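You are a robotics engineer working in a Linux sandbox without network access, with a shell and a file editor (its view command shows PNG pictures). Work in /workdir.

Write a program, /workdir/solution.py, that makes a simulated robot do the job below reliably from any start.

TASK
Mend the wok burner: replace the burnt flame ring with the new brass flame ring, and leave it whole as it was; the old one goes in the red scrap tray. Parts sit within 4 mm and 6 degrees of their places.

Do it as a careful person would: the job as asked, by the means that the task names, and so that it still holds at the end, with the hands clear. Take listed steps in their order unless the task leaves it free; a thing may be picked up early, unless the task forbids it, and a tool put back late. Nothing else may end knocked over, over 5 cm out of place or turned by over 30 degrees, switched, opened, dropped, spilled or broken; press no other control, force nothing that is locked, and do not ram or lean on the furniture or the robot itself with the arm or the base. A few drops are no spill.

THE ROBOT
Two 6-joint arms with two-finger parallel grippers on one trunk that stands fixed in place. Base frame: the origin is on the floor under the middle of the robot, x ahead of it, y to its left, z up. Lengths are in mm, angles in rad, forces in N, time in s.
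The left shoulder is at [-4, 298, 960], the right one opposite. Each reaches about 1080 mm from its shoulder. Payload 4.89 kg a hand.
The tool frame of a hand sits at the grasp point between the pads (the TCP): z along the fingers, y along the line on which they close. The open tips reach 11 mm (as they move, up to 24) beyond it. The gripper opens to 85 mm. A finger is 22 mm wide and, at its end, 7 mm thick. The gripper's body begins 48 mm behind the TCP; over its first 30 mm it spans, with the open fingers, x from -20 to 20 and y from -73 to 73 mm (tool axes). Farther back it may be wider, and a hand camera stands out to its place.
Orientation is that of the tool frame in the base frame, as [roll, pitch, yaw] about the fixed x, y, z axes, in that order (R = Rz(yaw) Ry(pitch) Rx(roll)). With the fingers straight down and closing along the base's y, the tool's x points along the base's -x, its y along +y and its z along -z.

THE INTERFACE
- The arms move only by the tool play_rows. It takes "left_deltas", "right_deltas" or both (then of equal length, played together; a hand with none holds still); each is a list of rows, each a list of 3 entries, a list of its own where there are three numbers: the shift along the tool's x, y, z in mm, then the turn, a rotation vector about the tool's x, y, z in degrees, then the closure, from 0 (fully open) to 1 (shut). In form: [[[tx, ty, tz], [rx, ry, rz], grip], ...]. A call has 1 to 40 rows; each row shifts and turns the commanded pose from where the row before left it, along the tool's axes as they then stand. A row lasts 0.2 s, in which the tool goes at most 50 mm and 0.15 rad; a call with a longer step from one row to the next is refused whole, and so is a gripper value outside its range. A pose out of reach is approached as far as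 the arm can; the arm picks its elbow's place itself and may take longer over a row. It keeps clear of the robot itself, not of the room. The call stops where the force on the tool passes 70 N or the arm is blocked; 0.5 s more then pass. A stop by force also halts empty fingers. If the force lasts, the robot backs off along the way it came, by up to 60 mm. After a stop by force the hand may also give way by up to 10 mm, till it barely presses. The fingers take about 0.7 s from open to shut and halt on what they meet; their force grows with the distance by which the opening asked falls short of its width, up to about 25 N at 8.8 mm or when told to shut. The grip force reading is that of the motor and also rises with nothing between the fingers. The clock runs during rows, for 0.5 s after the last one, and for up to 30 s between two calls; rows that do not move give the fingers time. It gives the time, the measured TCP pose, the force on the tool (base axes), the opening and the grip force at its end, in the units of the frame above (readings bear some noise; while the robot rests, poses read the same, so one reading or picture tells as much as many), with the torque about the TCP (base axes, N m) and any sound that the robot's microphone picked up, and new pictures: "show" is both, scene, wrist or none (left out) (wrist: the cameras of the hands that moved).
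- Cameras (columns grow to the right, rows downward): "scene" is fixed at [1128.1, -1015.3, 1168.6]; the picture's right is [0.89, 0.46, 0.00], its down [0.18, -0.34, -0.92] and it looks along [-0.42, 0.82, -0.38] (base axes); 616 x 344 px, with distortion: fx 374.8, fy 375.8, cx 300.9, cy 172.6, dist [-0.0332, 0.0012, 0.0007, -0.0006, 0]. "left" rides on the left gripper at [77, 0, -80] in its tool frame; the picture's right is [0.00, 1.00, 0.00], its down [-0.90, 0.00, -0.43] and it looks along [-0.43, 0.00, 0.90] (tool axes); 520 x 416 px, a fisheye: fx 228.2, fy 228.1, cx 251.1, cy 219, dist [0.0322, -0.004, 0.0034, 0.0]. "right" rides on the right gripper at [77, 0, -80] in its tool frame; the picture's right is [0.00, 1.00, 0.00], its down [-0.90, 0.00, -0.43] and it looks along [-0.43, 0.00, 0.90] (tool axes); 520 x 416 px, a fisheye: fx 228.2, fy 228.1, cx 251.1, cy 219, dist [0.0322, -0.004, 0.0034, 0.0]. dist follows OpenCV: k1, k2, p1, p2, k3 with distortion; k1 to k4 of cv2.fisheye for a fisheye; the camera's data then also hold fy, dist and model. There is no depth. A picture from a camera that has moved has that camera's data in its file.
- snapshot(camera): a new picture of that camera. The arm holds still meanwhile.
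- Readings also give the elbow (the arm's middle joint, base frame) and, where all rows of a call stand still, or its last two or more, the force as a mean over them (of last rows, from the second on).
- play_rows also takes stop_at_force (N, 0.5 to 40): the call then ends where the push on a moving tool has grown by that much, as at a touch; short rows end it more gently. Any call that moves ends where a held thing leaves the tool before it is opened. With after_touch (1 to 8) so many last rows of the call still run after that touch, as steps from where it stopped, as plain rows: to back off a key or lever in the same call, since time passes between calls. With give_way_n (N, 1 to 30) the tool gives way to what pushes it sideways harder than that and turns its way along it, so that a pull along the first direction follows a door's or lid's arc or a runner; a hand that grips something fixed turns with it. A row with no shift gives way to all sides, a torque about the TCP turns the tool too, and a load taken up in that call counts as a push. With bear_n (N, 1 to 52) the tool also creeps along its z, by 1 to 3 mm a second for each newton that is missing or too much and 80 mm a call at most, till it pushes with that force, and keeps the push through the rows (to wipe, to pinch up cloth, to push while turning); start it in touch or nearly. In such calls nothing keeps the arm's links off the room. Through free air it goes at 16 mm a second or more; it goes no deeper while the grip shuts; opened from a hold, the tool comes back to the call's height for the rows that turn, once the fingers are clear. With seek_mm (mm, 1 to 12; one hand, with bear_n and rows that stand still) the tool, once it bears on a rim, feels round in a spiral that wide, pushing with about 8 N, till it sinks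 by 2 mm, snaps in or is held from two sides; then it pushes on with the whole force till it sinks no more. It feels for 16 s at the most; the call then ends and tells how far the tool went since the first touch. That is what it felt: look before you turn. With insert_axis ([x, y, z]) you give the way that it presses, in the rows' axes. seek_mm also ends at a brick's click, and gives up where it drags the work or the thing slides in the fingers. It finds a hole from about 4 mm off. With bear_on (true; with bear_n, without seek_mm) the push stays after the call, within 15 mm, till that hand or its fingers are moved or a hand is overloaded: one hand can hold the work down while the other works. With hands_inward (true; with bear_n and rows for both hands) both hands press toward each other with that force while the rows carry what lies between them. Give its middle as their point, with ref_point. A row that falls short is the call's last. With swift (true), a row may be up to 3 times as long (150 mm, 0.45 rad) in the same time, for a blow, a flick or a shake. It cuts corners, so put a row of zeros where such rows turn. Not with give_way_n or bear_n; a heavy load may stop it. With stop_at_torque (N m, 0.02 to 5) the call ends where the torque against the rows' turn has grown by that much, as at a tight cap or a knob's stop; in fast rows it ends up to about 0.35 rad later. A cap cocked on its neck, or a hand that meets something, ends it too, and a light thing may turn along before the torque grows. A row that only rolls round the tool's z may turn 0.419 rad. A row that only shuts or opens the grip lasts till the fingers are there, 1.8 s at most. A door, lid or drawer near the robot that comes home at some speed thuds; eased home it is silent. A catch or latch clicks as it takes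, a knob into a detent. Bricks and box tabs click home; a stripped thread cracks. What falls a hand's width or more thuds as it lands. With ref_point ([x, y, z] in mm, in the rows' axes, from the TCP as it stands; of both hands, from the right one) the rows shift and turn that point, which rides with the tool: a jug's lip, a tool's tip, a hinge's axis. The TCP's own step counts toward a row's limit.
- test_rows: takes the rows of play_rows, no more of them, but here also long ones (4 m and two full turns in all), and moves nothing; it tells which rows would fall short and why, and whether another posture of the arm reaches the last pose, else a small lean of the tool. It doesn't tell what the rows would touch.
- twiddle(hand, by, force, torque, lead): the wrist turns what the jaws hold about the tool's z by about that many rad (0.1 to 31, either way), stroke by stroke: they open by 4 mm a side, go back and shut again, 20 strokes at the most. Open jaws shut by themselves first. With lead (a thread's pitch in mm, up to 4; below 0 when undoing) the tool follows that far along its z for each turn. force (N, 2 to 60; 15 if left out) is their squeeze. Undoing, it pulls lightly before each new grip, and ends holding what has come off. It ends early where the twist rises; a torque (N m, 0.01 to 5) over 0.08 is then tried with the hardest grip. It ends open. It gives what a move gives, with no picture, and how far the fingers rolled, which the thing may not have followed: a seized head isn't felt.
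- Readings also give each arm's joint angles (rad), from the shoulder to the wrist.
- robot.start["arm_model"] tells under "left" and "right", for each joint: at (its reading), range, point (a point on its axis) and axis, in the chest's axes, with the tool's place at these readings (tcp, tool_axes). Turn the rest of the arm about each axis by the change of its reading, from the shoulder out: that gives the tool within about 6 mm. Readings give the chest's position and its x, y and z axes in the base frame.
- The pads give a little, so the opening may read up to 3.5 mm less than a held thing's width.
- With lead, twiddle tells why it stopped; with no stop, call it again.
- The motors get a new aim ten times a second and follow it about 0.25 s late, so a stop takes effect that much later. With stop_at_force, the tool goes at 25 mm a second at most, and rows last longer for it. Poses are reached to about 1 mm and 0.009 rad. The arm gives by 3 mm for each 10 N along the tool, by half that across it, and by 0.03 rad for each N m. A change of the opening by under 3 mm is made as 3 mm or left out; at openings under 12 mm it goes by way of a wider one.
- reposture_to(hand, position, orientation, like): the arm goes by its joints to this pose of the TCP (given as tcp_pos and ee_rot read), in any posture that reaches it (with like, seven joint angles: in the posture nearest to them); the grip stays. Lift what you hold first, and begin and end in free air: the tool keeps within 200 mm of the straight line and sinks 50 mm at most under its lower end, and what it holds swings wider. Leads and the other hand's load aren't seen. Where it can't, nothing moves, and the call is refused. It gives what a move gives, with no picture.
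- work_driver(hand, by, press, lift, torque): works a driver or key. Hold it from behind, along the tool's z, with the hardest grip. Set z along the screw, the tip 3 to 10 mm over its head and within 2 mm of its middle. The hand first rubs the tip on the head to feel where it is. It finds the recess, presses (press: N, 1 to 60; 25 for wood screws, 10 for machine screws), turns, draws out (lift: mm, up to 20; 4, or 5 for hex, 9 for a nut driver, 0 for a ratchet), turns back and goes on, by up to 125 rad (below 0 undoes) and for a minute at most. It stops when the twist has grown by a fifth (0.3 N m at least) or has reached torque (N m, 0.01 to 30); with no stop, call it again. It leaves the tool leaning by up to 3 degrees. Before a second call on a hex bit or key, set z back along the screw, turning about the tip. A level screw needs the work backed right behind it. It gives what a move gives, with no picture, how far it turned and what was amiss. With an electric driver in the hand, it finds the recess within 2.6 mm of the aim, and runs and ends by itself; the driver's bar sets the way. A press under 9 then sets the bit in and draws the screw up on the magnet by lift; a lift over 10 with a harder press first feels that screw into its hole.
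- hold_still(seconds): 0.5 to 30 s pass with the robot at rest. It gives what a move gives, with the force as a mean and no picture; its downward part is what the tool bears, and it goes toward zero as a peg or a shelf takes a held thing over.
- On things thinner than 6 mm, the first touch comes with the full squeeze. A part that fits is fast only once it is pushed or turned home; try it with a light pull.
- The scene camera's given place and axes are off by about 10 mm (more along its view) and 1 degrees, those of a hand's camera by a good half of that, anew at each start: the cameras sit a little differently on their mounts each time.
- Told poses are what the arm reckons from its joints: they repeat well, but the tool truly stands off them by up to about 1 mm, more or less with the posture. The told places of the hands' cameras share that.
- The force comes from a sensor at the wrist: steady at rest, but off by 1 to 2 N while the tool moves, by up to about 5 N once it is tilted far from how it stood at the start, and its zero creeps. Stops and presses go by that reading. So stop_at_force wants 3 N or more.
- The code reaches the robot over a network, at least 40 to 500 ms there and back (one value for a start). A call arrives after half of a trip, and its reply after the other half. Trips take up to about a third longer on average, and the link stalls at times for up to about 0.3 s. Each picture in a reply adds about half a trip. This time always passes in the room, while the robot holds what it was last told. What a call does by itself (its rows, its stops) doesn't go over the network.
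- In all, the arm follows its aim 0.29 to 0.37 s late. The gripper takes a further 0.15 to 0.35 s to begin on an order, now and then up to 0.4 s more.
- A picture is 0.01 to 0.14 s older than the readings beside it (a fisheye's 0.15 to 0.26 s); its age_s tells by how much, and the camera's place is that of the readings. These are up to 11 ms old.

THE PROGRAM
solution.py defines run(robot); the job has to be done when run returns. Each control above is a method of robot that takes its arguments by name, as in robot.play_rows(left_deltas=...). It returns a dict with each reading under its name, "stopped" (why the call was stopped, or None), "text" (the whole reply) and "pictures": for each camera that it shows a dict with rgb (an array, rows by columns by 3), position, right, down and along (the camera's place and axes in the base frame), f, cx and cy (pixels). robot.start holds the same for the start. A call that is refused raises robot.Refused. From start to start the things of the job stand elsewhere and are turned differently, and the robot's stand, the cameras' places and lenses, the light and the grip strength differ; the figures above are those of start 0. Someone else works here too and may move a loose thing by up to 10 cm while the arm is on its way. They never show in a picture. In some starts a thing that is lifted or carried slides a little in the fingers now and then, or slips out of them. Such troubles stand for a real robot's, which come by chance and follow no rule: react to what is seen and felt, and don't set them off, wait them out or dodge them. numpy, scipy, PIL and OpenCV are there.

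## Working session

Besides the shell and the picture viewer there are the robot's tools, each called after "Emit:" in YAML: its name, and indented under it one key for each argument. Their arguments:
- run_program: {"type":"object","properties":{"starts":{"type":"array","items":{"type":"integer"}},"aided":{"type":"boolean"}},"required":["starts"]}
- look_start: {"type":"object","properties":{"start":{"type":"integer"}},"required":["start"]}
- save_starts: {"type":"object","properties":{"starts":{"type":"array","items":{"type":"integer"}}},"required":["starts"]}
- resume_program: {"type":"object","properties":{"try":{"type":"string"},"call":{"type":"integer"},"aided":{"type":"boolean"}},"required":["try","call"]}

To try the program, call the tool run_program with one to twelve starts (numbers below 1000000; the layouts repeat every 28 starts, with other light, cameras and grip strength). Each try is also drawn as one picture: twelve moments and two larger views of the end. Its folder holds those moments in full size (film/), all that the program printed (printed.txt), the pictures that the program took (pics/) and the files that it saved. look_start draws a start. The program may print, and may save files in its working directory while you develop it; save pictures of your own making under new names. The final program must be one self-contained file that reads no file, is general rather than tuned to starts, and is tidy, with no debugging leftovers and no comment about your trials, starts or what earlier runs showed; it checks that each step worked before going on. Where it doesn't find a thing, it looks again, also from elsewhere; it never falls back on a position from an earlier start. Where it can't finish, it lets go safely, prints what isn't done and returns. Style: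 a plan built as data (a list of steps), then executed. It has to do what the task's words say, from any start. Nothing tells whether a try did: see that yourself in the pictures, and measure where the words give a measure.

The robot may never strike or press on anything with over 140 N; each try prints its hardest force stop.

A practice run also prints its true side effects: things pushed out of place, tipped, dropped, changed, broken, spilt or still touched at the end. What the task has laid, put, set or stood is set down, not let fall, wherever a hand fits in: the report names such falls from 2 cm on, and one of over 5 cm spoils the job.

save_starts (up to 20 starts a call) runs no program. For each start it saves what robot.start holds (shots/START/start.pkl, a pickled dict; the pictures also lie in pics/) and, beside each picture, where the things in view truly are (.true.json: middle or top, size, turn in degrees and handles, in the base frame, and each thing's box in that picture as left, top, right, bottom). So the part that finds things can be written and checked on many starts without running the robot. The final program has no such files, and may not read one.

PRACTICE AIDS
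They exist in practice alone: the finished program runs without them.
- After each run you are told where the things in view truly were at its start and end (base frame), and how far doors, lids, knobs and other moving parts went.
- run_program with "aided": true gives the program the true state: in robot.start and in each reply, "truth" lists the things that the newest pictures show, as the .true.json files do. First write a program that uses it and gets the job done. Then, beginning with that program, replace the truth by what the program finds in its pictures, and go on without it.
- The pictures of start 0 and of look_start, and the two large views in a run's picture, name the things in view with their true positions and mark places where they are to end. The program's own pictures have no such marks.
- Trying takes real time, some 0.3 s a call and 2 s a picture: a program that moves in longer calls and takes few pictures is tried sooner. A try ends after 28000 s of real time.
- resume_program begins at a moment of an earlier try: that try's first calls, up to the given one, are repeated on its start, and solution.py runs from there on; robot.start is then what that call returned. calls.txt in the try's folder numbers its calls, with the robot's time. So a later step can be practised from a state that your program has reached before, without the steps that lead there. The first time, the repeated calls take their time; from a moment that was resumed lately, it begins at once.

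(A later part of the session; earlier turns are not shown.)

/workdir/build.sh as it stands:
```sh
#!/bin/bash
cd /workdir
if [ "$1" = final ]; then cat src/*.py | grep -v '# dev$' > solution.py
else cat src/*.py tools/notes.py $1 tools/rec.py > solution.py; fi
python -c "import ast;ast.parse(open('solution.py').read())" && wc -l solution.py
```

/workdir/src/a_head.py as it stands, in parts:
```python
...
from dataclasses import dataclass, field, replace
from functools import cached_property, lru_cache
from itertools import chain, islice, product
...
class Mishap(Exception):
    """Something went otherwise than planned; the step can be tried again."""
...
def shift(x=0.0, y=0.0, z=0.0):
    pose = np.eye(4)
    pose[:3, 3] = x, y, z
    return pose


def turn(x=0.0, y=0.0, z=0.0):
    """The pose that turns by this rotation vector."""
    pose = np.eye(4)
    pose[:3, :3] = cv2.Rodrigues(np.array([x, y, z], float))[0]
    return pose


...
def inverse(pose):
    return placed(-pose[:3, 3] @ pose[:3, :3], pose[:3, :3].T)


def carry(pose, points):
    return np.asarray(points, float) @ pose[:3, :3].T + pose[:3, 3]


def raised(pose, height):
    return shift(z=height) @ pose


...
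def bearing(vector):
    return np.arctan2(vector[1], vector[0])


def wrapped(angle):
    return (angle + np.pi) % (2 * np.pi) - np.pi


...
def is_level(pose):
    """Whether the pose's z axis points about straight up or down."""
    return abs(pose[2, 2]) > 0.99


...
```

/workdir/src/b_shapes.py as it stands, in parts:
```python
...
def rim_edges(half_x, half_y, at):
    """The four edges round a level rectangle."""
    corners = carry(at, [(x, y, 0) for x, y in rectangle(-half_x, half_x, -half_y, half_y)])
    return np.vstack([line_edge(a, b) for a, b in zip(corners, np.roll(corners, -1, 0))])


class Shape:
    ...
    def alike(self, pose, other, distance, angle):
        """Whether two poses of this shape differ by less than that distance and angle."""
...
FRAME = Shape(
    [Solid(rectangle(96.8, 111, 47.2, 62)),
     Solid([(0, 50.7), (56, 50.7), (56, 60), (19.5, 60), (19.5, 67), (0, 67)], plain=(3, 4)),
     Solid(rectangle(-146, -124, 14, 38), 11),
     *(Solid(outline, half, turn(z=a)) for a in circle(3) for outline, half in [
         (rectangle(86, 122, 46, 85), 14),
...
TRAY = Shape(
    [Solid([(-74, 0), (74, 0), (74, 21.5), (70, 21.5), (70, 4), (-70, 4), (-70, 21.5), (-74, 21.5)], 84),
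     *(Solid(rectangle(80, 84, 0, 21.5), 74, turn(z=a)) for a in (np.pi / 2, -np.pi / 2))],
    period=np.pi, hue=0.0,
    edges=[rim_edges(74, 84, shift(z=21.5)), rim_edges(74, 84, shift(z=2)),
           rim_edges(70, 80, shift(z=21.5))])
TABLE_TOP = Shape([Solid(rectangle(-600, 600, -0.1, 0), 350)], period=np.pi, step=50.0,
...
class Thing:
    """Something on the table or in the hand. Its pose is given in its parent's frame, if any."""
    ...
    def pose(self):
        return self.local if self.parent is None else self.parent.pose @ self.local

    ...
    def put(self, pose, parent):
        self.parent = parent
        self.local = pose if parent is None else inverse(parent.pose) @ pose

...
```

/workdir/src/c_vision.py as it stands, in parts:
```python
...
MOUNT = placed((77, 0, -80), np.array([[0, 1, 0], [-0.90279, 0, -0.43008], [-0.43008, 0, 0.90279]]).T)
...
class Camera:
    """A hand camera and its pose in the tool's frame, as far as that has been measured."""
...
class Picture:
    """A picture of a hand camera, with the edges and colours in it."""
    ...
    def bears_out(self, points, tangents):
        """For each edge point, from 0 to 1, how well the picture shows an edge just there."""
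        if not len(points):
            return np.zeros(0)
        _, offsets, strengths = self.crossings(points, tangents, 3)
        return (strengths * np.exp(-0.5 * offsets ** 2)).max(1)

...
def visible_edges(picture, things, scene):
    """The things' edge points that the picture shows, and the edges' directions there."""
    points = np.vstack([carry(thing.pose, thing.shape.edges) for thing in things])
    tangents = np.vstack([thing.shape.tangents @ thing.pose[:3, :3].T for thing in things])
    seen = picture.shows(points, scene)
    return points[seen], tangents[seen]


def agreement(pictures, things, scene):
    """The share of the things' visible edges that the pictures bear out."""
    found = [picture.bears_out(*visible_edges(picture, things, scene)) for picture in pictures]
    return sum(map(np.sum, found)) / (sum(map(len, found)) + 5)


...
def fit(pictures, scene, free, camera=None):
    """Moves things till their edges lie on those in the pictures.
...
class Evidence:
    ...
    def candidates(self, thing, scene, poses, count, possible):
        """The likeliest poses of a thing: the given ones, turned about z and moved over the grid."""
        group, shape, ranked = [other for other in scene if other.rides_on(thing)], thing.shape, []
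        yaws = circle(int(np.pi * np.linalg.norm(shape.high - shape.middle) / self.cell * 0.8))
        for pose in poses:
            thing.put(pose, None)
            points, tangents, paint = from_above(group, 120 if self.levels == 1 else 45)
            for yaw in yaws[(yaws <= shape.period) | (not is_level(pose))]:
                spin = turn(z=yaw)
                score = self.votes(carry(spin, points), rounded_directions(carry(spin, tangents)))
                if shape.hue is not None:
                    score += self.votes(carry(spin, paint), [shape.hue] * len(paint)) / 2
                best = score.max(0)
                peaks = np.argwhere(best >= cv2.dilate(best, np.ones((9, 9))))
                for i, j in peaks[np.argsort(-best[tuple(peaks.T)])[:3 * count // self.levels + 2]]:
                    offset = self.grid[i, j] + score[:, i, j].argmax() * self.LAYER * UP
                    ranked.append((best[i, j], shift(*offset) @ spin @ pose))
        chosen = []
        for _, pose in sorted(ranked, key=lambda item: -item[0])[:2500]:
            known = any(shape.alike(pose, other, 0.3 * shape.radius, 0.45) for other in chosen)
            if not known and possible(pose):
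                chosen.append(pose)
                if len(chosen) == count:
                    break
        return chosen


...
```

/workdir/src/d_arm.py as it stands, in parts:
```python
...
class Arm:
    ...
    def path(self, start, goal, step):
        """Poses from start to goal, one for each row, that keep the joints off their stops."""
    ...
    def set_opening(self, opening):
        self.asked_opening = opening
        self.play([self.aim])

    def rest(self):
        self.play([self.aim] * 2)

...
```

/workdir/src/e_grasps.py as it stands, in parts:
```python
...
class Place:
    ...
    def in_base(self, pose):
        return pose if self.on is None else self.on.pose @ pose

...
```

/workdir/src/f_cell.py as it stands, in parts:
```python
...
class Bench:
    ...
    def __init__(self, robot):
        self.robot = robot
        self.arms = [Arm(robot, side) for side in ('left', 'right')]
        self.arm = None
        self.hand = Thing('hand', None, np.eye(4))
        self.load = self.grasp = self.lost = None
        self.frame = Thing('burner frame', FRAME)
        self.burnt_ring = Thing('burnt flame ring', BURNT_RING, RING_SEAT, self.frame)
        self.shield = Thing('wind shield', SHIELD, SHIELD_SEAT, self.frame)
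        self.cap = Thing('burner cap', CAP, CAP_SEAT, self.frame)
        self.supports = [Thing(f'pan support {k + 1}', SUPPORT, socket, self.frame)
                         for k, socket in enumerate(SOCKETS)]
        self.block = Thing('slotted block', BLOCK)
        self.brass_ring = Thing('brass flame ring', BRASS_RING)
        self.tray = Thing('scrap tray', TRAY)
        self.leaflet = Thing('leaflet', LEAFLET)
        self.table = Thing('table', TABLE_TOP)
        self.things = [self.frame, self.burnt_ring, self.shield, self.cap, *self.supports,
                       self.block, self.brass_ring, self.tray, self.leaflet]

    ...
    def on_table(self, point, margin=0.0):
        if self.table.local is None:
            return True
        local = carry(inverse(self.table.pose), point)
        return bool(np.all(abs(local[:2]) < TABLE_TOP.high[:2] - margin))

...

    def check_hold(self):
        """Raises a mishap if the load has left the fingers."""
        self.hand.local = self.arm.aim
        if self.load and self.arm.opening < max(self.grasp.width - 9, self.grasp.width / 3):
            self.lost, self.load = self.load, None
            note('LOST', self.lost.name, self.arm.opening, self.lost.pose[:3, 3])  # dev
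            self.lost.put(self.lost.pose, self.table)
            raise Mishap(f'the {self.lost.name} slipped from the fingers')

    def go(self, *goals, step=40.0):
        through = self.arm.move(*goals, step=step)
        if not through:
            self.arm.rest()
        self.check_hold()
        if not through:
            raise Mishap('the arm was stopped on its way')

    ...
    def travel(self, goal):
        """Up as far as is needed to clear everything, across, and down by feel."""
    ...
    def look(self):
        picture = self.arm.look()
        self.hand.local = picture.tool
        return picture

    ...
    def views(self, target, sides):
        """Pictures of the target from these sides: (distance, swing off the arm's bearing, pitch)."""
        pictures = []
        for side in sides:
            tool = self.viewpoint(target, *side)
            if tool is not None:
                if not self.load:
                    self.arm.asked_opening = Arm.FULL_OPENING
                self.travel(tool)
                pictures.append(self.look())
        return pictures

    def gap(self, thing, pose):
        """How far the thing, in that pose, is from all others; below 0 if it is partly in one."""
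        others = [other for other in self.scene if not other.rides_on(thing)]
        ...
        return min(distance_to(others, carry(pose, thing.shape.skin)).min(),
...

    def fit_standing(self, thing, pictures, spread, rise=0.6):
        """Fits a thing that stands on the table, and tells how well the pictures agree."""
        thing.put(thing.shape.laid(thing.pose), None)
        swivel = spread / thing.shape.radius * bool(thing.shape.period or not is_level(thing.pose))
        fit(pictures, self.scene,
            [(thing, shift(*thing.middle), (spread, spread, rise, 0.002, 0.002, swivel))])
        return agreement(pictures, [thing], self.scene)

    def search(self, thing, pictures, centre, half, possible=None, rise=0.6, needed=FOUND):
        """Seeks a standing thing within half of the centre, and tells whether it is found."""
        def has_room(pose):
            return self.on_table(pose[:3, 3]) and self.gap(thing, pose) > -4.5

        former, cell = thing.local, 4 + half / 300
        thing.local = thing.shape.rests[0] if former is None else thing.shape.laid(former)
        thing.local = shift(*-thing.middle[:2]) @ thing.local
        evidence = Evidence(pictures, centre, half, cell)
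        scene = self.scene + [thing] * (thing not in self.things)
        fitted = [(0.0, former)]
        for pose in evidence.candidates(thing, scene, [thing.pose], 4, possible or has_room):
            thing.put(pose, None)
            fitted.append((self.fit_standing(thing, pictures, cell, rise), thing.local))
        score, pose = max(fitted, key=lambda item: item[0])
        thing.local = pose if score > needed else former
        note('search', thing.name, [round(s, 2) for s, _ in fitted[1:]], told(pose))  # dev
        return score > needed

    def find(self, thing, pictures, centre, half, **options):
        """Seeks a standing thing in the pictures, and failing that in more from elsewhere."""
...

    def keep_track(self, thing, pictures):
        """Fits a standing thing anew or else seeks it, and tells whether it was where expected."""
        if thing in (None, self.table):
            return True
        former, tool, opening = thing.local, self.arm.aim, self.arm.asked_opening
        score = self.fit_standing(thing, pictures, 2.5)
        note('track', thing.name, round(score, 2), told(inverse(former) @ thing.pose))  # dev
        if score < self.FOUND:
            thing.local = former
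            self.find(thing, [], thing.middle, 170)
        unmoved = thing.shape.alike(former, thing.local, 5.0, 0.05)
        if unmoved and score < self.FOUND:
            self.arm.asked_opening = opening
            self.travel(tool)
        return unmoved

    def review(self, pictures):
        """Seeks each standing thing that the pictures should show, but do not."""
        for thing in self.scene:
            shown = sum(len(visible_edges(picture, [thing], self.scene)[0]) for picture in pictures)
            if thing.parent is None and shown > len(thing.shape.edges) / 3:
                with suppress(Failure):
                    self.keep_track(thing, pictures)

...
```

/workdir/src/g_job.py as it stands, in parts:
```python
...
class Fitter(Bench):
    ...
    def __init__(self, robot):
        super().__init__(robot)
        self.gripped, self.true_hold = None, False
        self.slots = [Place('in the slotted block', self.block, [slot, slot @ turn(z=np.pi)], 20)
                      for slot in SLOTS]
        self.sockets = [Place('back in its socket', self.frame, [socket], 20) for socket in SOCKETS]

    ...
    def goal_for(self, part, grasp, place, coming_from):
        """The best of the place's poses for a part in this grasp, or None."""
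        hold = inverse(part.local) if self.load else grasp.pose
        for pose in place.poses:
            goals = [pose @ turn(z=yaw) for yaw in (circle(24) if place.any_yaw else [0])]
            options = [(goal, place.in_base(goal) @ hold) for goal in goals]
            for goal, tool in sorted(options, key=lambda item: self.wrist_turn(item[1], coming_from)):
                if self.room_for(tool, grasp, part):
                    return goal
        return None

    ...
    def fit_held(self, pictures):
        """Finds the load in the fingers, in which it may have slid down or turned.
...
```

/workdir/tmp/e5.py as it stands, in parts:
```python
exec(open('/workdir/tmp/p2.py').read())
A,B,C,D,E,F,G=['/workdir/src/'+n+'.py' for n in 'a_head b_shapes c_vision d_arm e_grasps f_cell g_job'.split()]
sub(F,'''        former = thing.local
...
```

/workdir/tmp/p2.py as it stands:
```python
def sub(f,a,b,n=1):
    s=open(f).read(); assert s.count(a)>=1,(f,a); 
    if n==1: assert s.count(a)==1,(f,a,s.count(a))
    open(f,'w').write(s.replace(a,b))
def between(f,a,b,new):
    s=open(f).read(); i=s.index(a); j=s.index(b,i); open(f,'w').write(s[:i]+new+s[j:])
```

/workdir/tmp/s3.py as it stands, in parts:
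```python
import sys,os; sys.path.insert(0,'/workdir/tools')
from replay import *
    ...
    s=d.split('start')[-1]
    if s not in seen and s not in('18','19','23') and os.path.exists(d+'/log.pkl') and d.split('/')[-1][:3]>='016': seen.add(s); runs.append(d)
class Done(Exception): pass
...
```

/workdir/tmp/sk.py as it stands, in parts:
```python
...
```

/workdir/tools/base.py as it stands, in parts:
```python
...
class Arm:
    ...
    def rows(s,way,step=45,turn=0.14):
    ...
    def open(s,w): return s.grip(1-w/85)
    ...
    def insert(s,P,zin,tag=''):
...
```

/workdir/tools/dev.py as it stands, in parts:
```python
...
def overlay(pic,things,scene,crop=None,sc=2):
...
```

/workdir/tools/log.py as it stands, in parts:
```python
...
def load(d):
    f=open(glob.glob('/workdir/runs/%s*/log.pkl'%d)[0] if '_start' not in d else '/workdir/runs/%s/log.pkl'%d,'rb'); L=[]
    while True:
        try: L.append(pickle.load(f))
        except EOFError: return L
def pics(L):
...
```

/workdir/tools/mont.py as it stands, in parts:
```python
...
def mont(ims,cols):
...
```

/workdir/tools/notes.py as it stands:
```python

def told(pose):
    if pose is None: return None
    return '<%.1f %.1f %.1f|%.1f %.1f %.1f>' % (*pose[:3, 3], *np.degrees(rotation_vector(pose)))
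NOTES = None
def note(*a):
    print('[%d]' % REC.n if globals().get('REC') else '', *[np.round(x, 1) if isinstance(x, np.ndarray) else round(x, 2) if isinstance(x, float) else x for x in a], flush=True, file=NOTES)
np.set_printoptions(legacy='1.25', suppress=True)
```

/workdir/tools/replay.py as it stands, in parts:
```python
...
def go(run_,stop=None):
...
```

View /workdir/tmp/a.png

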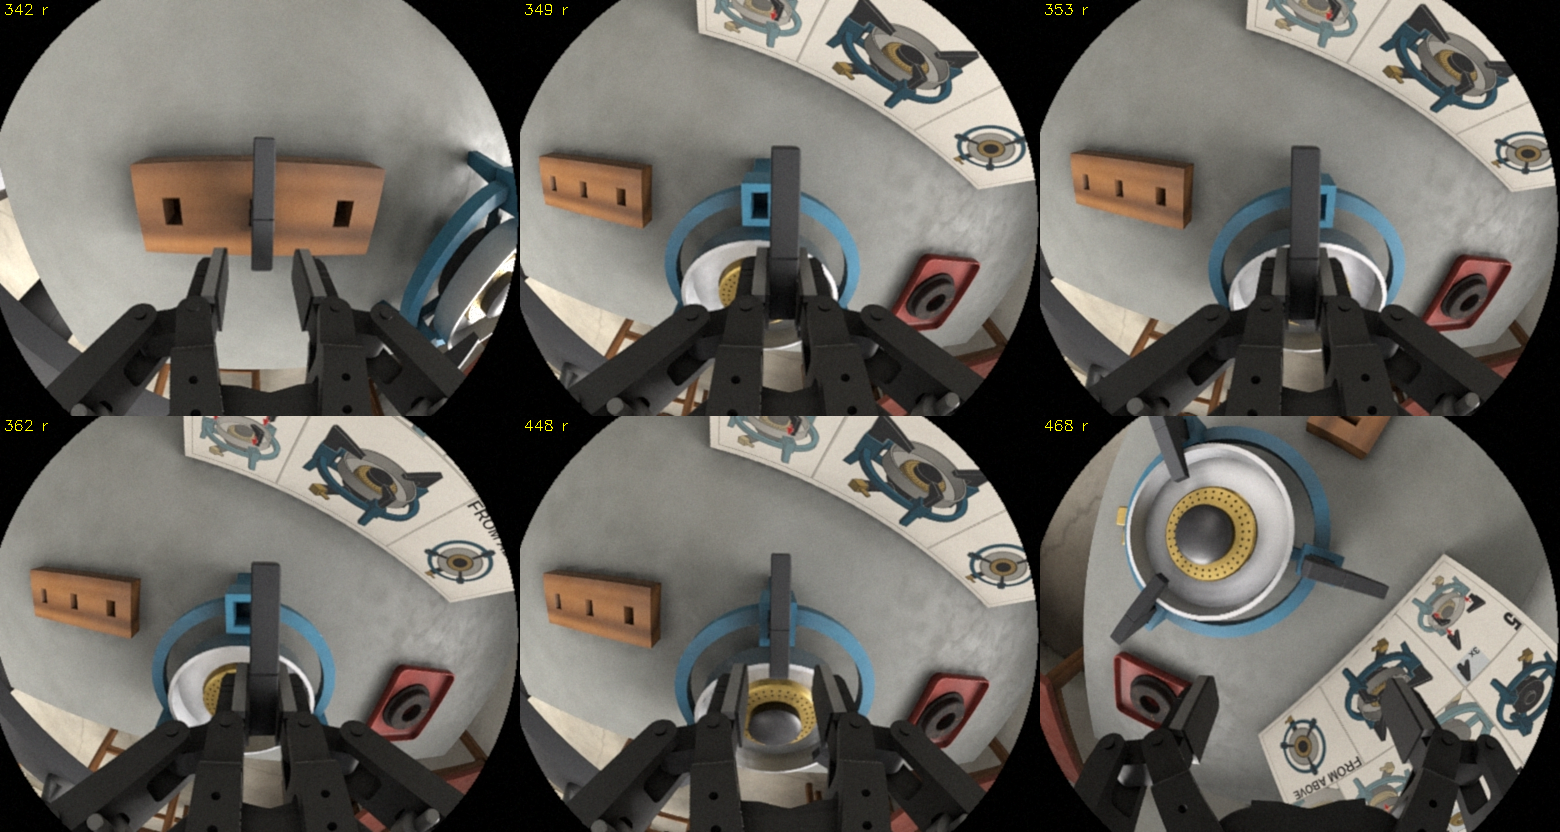

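```bash
cd /workdir && cat > tmp/t6.py <<'EOF'
exec(open('/workdir/tmp/sk.py').read())
import re
def ctx(run_):
    L=log.load(run_); N=open('/workdir/runs/%s/notes.txt'%run_).read()
    return L,N
def parse(s):
    v=[float(x) for x in re.findall(r'-?\d+\.?\d*',s)]; return shift(*v[:3])@turn(*np.radians(v[3:6]))
def tray_cases(runs):
    for r in runs:
        L,N=ctx(r)
        m=[l for l in N.split('\n') if 'mount' in l][-1]; T=[parse(x) for x in re.findall(r'<[^>]*>',m)]
        cam=Camera(MOUNT@T[0]); tray=Thing('tray',TRAY,T[4]); frame=Thing('f',FRAME,T[1])
        calls=[int(x) for x in re.findall(r'\[(\d+)\] (?:track|search) scrap',N)]
        P={i:(p,L[i][2]) for i,c,p in log.pics(L) if i>0}
        for c in calls:
            if c in P:
                side=[k for k in L[c][2]['pictures']][0]
                w=[x[2][side+'_width'] for x in L[:c] if side+'_width' in x[2]][-1]
                yield r,c,Picture(P[c][0],cam,w),tray,frame
if __name__=='__main__':
  ims=[]
  for r,c,p,tray,frame in tray_cases(['021_start49','021_start38','022_start27','022_start7']):
    fit([p],[tray],[(tray,shift(*tray.middle),(1,1,.3,.002,.002,.01))])
    P,T=visible_edges(p,[tray],[tray,frame]); q=p.bears_out(P,T); l=carry(inverse(tray.pose),P)
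    g=np.where(l[:,2]<10,0,np.where((abs(l[:,0])>73)|(abs(l[:,1])>83),1,2))
    print(r[4:],c,[(int((g==k).sum()),round(q[g==k].mean(),2) if (g==k).any() else None) for k in range(3)])
    if r in('022_start27','021_start49') and len(ims)<8: ims.append(overlay(p,[tray],[tray,frame],crop=(0,0,520,416),sc=1))
  cv2.imwrite('/workdir/tmp/a.png',mont(ims,4))
EOF
python tmp/t6.py
```

```text
start49 9 [(37, 0.44), (74, 0.64), (72, 0.41)]
start49 143 [(0, None), (51, 0.65), (50, 0.47)]
start49 149 [(0, None), (56, 0.61), (56, 0.41)]
start49 294 [(0, None), (74, 0.79), (72, 0.18)]
start49 297 [(37, 0.81), (74, 0.75), (72, 0.56)]
start49 301 [(19, 0.79), (74, 0.83), (72, 0.17)]
start38 9 [(34, 0.57), (32, 0.82), (31, 0.27)]
start38 139 [(0, None), (51, 0.83), (50, 0.31)]
start38 145 [(0, None), (55, 0.77), (55, 0.26)]
start38 291 [(19, 0.51), (74, 0.63), (72, 0.49)]
start27 9 [(29, 0.4), (52, 0.74), (51, 0.46)]
start27 87 [(23, 0.48), (42, 0.83), (42, 0.74)]
start27 153 [(19, 0.81), (57, 0.66), (56, 0.36)]
start27 157 [(18, 0.61), (74, 0.52), (72, 0.34)]
start27 160 [(37, 0.61), (74, 0.35), (72, 0.13)]
start27 164 [(37, 0.78), (74, 0.66), (72, 0.42)]
start27 173 [(19, 0.59), (56, 0.66), (54, 0.27)]
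start27 179 [(19, 0.75), (59, 0.84), (58, 0.38)]
start27 264 [(18, 0.37), (74, 0.94), (72, 0.47)]
start27 368 [(19, 0.95), (74, 0.85), (72, 0.25)]
start7 9 [(33, 0.42), (35, 0.85), (34, 0.38)]
start7 113 [(30, 0.13), (43, 0.84), (42, 0.66)]
start7 191 [(0, None), (62, 0.78), (65, 0.03)]
start7 195 [(0, None), (74, 0.65), (72, 0.37)]
start7 198 [(19, 0.7), (74, 0.67), (72, 0.44)]
start7 206 [(0, None), (56, 0.63), (55, 0.28)]
start7 210 [(18, 0.49), (74, 0.52), (72, 0.35)]
start7 214 [(18, 0.97), (74, 0.55), (72, 0.6)]
start7 223 [(0, None), (63, 0.55), (62, 0.45)]
start7 305 [(31, 0.13), (50, 0.64), (51, 0.7)]
start7 386 [(19, 0.9), (74, 0.79), (72, 0.39)]
```

View /workdir/tmp/a.png

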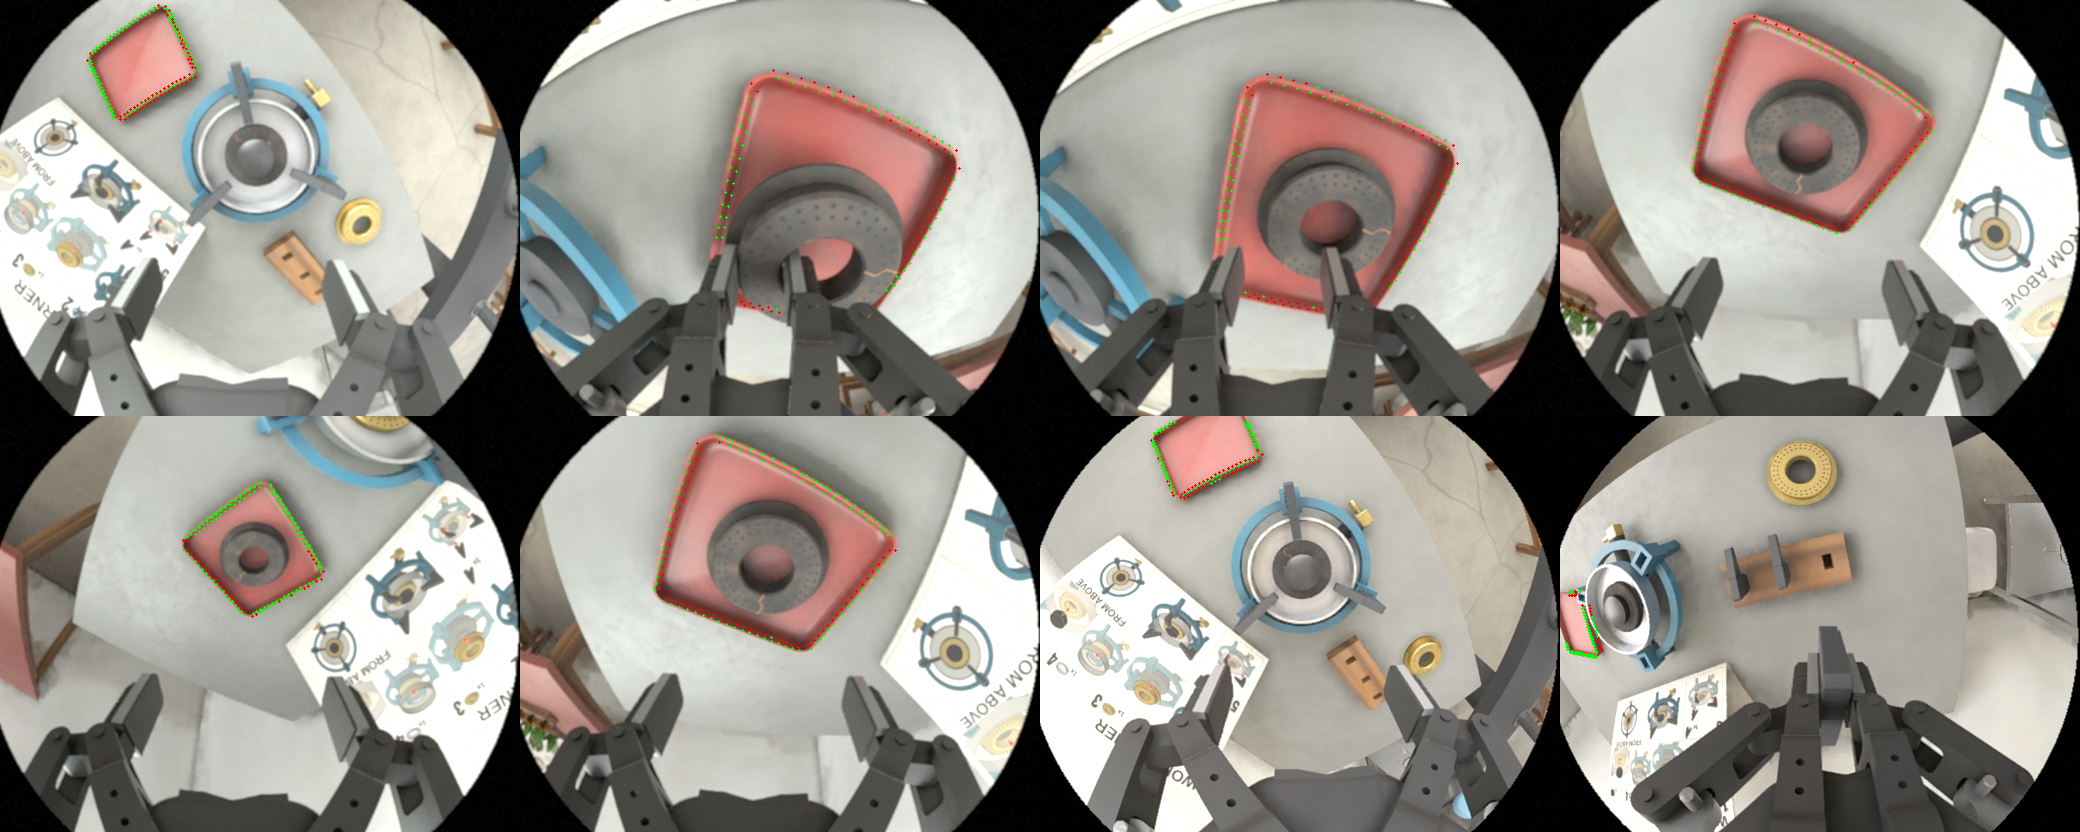

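```bash
cd /workdir && cat > tmp/t7.py <<'EOF'
exec(open('/workdir/tmp/t6.py').read().split("if __name__")[0])
runs=['021_start49','021_start38','021_start46','021_start47','021_start50','021_start52','022_start27','022_start12','022_start25']
C={}
for r in runs:
    L,N=ctx(r); cs=list(tray_cases([r])); cam=cs[0][2].camera; tray,frame=cs[0][3:]
    pics=[c[2] for c in cs]
    c=int(re.findall(r'\[(\d+)\] confirm burnt flame ring',N)[-1]); side=list(L[c][2]['pictures'])[0]
    pics.append(Picture(L[c-2][2]['pictures'][side],cam,85)) if L[c-2][0]=='snapshot' else None
    C[r]=pics,tray,frame
def model(edges):
    s=copy(TRAY); rows=np.vstack(edges); s.edges,s.tangents=rows[:,:3],rows[:,3:]; return s
def score(edges,refit=True):
    out=[]
    for pics,tray,frame in C.values():
        tray.shape=model(edges)
        if refit: fit(pics,[tray],[(tray,shift(*tray.middle),(1.5,1.5,.1,.001,.001,.01))])
        out.append(agreement(pics,[tray],[tray,frame]))
    return np.mean(out)
for it in range(2):
    score([rim_edges(74,84,shift(z=21.5))] if it==0 else [rim_edges(best[0],best[1],shift(z=best[2]))])
    res={(hx,hx+d,z):score([rim_edges(hx,hx+d,shift(z=z))],False) for hx in (73,73.5,74,74.5,75,75.5) for d in (10,) for z in (20,21,22,23,24)}
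    best=max(res,key=res.get); print(sorted(((round(v,2),k) for k,v in res.items()),reverse=True)[:6])
for name,grid in (('low',[(hx,z) for hx in (70,71,72,73,74) for z in (0,1,2,3,5)]),('inner',[(hx,z) for hx in (68,69,70,71,72) for z in (19,21,23)]),('floor',[(hx,z) for hx in (60,62,64,66,68,69.5) for z in (4.1,6)])):
    res={k:score([rim_edges(k[0],k[0]+10,shift(z=k[1]))],False) for k in grid}
    print(name,sorted(((round(v,2),k) for k,v in res.items()),reverse=True)[:6])
EOF
time python tmp/t7.py
```

```text
[(0.78, (74, 84, 21)), (0.76, (74, 84, 22)), (0.76, (73.5, 83.5, 22)), (0.74, (74, 84, 20)), (0.72, (73.5, 83.5, 21)), (0.72, (73.5, 83.5, 20))]
[(0.79, (74, 84, 21)), (0.76, (74, 84, 20)), (0.76, (73.5, 83.5, 22)), (0.75, (74, 84, 22)), (0.73, (73.5, 83.5, 21)), (0.73, (73.5, 83.5, 20))]
low [(0.6, (74, 5)), (0.57, (74, 3)), (0.56, (74, 2)), (0.53, (74, 1)), (0.51, (74, 0)), (0.43, (70, 3))]
inner [(0.65, (72, 23)), (0.56, (71, 23)), (0.51, (72, 21)), (0.41, (71, 21)), (0.34, (70, 23)), (0.26, (69, 23))]
floor [(0.51, (68, 4.1)), (0.47, (68, 6)), (0.44, (66, 6)), (0.43, (69.5, 4.1)), (0.38, (69.5, 6)), (0.35, (66, 4.1))]
real	0m10.692s
user	0m10.463s
sys	0m0.404s
```

```bash
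cd /workdir && cat > tmp/e6.py <<'EOF'
exec(open('/workdir/tmp/p2.py').read())
A,B,C,D,E,F,G=['/workdir/src/'+n+'.py' for n in 'a_head b_shapes c_vision d_arm e_grasps f_cell g_job'.split()]
sub(B,'''    period=np.pi, hue=0.0,
    edges=[rim_edges(74, 84, shift(z=21.5)), rim_edges(74, 84, shift(z=2)),
           rim_edges(70, 80, shift(z=21.5))])''','''    period=np.pi, hue=0.0, edges=[rim_edges(74, 84, shift(z=z)) for z in (21, 4)])''')
sub(C,"yaws[(yaws <= shape.period) | (not is_level(pose))]","yaws[(abs(wrapped(yaws)) <= shape.period / 2) | (not is_level(pose))]")
between(F,"    def keep_track(","    def review(",'''    def keep_track(self, thing, pictures, needed=FOUND):
        """Fits a standing thing anew or else seeks it, and tells whether it was where expected."""
        def little_turned(pose):
            return thing.shape.alike(pose, former, np.inf, 1.0) and self.has_room(thing, pose)

        if thing in (None, self.table):
            return True
        former, tool, opening = thing.local, self.arm.aim, self.arm.asked_opening
        score = self.fit_standing(thing, pictures, 2.5)
        note('track', thing.name, round(score, 2), told(inverse(former) @ thing.pose))  # dev
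        if score < needed:
            thing.local = former
            self.find(thing, [], thing.middle, 170, possible=little_turned)
        unmoved = thing.shape.alike(former, thing.local, 6.0, 0.05)
        if unmoved and score < needed:
            self.arm.asked_opening = opening
            self.travel(tool)
        return unmoved

''')
sub(F,'''        def has_room(pose):
            return self.on_table(pose[:3, 3]) and self.gap(thing, pose) > -4.5

''','')
sub(F,"    def fit_standing(",'''    def has_room(self, thing, pose):
        return self.on_table(pose[:3, 3]) and self.gap(thing, pose) > -4.5

    def fit_standing(''')
sub(F,"4, possible or has_room):","4, possible or partial(self.has_room, thing)):")
sub(A,"cached_property, lru_cache","cached_property, lru_cache, partial")
between(F,"    def check_hold(","    def go(",'''    def check_hold(self):
        """Raises a mishap if the load has left the fingers or has tumbled between them."""
        self.hand.local = self.arm.aim
        if self.load and self.arm.opening < max(self.grasp.width - 9, self.grasp.width / 3):
            part = self.load
            self.arm.set_opening(0)
            note('LOST', part.name, self.arm.opening, part.pose[:3, 3])  # dev
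            self.grasp, self.true_hold = replace(self.grasp, width=self.arm.opening), False
            if self.arm.opening < 2:
                self.lost, self.load = part, None
                part.put(part.pose, self.table)
            raise Mishap(f'the {part.name} has slipped')

''')
sub(F,"        self.load = self.grasp = self.lost = None\n","        self.load = self.grasp = self.gripped = self.lost = None\n        self.true_hold = False\n")
sub(G,"        self.gripped, self.true_hold = None, False\n","")
between(G,"        pictures = []\n        for sideways, height","        return goal",'''        pictures = []
        for sideways, height, needed in ((14, 75, 0.3), (-14, 37, self.FOUND)):
            self.travel(raised(place.in_base(goal) @ inverse(part.local), height) @ shift(y=sideways))
            pictures.append(self.look())
            self.fit_held(pictures)
            if not self.keep_track(place.on, pictures, needed):
                raise Mishap(f'the {place.on.name} has been moved')
''')
sub(G,'''                    self.lost = None
                    return
''','''                    if not part.shape.period:
                        yaw = bearing((inverse(part.pose) @ hints[0])[:, 0])
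                        part.local = part.local @ turn(z=yaw)
                    self.lost = None
                    return
''')
EOF
python tmp/e6.py; cat tmp/s4.py | head -40; cat tools/replay.py
```

```text
exec(open('/workdir/tmp/sk.py').read())
def sv(s):
    D=pickle.load(open('/workdir/tmp/sv_%s.pkl'%s,'rb')); R.start=D['start']; f=Fitter(R)
    by={t.name:t for t in f.things+[f.table]}
    for k,(p,l) in D['things'].items(): by[k].parent=by.get(p); by[k].local=l
    f.arm=min(f.arms,key=lambda a:np.linalg.norm(a.base-f.frame.middle))
    return f,[Picture(d,Camera(m),85) for d,m in D['pics']]
if __name__=='__main__':
  for s in sorted(int(x.split('_')[-1][:-4]) for x in glob.glob('/workdir/tmp/sv_*.pkl'))[int(sys.argv[1])::2]:
    f,pics=sv(s); out=[]
    dev.note=lambda *a: out.append('%s'%(a[2:],))
    f.views=lambda *a: []
    try: f.find_table(pics,[f.frame,f.block,f.brass_ring,f.tray]); rel=[told(inverse(f.table.pose)@t.pose)[:12] for t in (f.frame,f.block)]
    except Failure: rel=None
    print(s,*out,rel,flush=True)
# replays a logged try offline; hooks can be set before calling go()
from dev import *
import dev
class Fake:
    class Refused(Exception): pass
    def __init__(s,L,stop=None): s.L=L; s.n=0; s.start=L[0][2]; s.stop=stop
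    def __getattr__(s,name):
        def call(**k):
            if s.n+1>=len(s.L) or (s.stop and s.n>=s.stop): raise StopIteration
            if s.L[s.n+1][0]!=name:
                if name=='snapshot':
                    while s.L[s.n+1][0]!=name: s.n+=1
                else: return s.last
            s.n+=1; r=s.L[s.n][2]
            if name!='snapshot': s.last=r
            return r
        return call
def go(run_,stop=None):
    dev.REC=Fake(log.load(run_),stop)
    try: dev.run(dev.REC)
    except (StopIteration, dev.Failure): pass
```

```bash
cd /workdir && cat > tmp/e7.py <<'EOF'
exec(open('/workdir/tmp/p2.py').read())
A,B,C,D,E,F,G=['/workdir/src/'+n+'.py' for n in 'a_head b_shapes c_vision d_arm e_grasps f_cell g_job'.split()]
sub(F,'''        if self.load and self.arm.opening < max(self.grasp.width - 9, self.grasp.width / 3):
''','''        if self.load and ('held thing left' in (self.arm.reading.get('stopped') or '')
                          or self.arm.opening < max(self.grasp.width - 9, self.grasp.width / 3)):
''')
sub(F,'''        if not through:
            self.arm.rest()
''','')
EOF
python tmp/e7.py; grep -A1 "take wind" runs/021*/notes.txt | grep grip | awk '{print $3}' | tr '\n' ' '
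cat > tmp/s5.py <<'EOF'
import sys; sys.path.insert(0,'/workdir/tools')
from replay import *
import os
runs=sorted(os.path.basename(d) for p in sys.argv[2:] for d in glob.glob('/workdir/runs/%s*'%p) if os.path.exists(d+'/log.pkl'))
for r in runs[int(sys.argv[1])::2]:
    out=[]
    dev.note=lambda *a: out.append('%s %s'%(a[1][:5],sorted(a[2])[::-1][:2])) if a[0]=='search' else None
    try: go(r,10)
    except Exception as e: out.append(repr(e))
    print(r,*out,flush=True)
EOF
(python tmp/s5.py 0 021 022 019 > tmp/o0.txt 2>&1 & python tmp/s5.py 1 021 022 019 > tmp/o1.txt 2>&1; wait); sort tmp/o0.txt tmp/o1.txt
```

```text
3.5 4.8 3.2 4.0 4.0 4.8 3.1 3.1 2.8 3.1 3.1 4.8 3.6 4.8 2.8 2.8 019_start10 burne [0.46, 0.42] slott [0.87, 0.49] brass [0.78, 0.19] scrap [0.79, 0.47] table [0.72, 0.46] leafl [0.64, 0.33]
019_start11 burne [0.39, 0.39] slott [0.87, 0.46] brass [0.76, 0.18] scrap [0.76, 0.46] table [0.56, 0.45] leafl [0.57, 0.39]
019_start15 burne [0.53, 0.52] slott [0.9, 0.45] brass [0.79, 0.2] scrap [0.77, 0.49] table [0.54, 0.45] leafl [0.65, 0.36]
019_start16 burne [0.44, 0.36] slott [0.91, 0.44] brass [0.8, 0.36] scrap [0.76, 0.43] table [0.56, 0.5] leafl [0.65, 0.38]
019_start17 burne [0.52, 0.5] slott [0.9, 0.3] brass [0.79, 0.38] scrap [0.75, 0.56] table [0.69, 0.42] leafl [0.61, 0.37]
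019_start2 burne [0.48, 0.46] slott [0.9, 0.31] brass [0.82, 0.26] scrap [0.84, 0.53] table [0.69, 0.41] leafl [0.63, 0.35]
019_start4 burne [0.49, 0.49] slott [0.86, 0.42] brass [0.79, 0.46] scrap [0.8, 0.59] table [0.62, 0.4] leafl [0.57, 0.34]
019_start6 burne [0.52, 0.52] slott [0.91, 0.58] brass [0.82, 0.35] scrap [0.73, 0.5] table [0.64, 0.41] leafl [0.67, 0.34]
021_start38 burne [0.52, 0.5] slott [0.9, 0.22] brass [0.8, 0.18] scrap [0.77, 0.45] table [0.7, 0.44] leafl [0.64, 0.34]
021_start46 burne [0.48, 0.48] slott [0.91, 0.25] brass [0.8, 0.19] scrap [0.76, 0.57] table [0.73, 0.47] leafl [0.64, 0.33]
021_start47 burne [0.58, 0.58] slott [0.92, 0.27] brass [0.8, 0.44] scrap [0.73, 0.56] table [0.69, 0.45] leafl [0.59, 0.33]
021_start48 burne [0.58, 0.57] slott [0.89, 0.55] brass [0.78, 0.34] scrap [0.74, 0.56] table [0.66, 0.34] leafl [0.59, 0.34]
021_start49 burne [0.48, 0.47] slott [0.87, 0.22] brass [0.78, 0.42] scrap [0.72, 0.61] table [0.7, 0.5] leafl [0.5, 0.28]
021_start50 burne [0.61, 0.6] slott [0.9, 0.45] brass [0.8, 0.27] scrap [0.75, 0.57] table [0.72, 0.42] leafl [0.65, 0.35]
021_start51 burne [0.59, 0.58] slott [0.86, 0.53] brass [0.77, 0.42] scrap [0.78, 0.55] table [0.67, 0.38] leafl [0.63, 0.33]
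021_start52 burne [0.44, 0.42] slott [0.88, 0.26] brass [0.79, 0.36] scrap [0.7, 0.51] table [0.7, 0.43] leafl [0.51, 0.3]
022_start1 burne [0.49, 0.49] slott [0.88, 0.46] brass [0.81, 0.26] scrap [0.83, 0.61] table [0.68, 0.42] leafl [0.63, 0.38]
022_start12 burne [0.49, 0.44] slott [0.92, 0.54] brass [0.82, 0.37] scrap [0.78, 0.57] table [0.6, 0.41] leafl [0.65, 0.34]
022_start25 burne [0.42, 0.42] slott [0.7, 0.44] brass [0.65, 0.46] scrap [0.67, 0.53] table [0.67, 0.42] leafl [0.59, 0.35]
022_start26 burne [0.49, 0.35] slott [0.84, 0.23] brass [0.78, 0.43] scrap [0.71, 0.45] table [0.68, 0.42] leafl [0.56, 0.37]
022_start27 burne [0.42, 0.4] slott [0.92, 0.5] brass [0.8, 0.36] scrap [0.7, 0.52] table [0.67, 0.4] leafl [0.47, 0.29]
022_start5 burne [0.52, 0.52] slott [0.9, 0.24] brass [0.81, 0.37] scrap [0.82, 0.53] table [0.7, 0.48] leafl [0.69, 0.36]
022_start7 burne [0.53, 0.52] slott [0.89, 0.21] brass [0.82, 0.43] scrap [0.81, 0.54] table [0.69, 0.42] leafl [0.64, 0.34]
```

```bash
cd /workdir && sed -i 's/^SKIP, CHANCE = .*/SKIP, CHANCE = 0.3, 0.45/' tmp/drop.py && ./build.sh tmp/drop.py
```

```text
1792 solution.py
```

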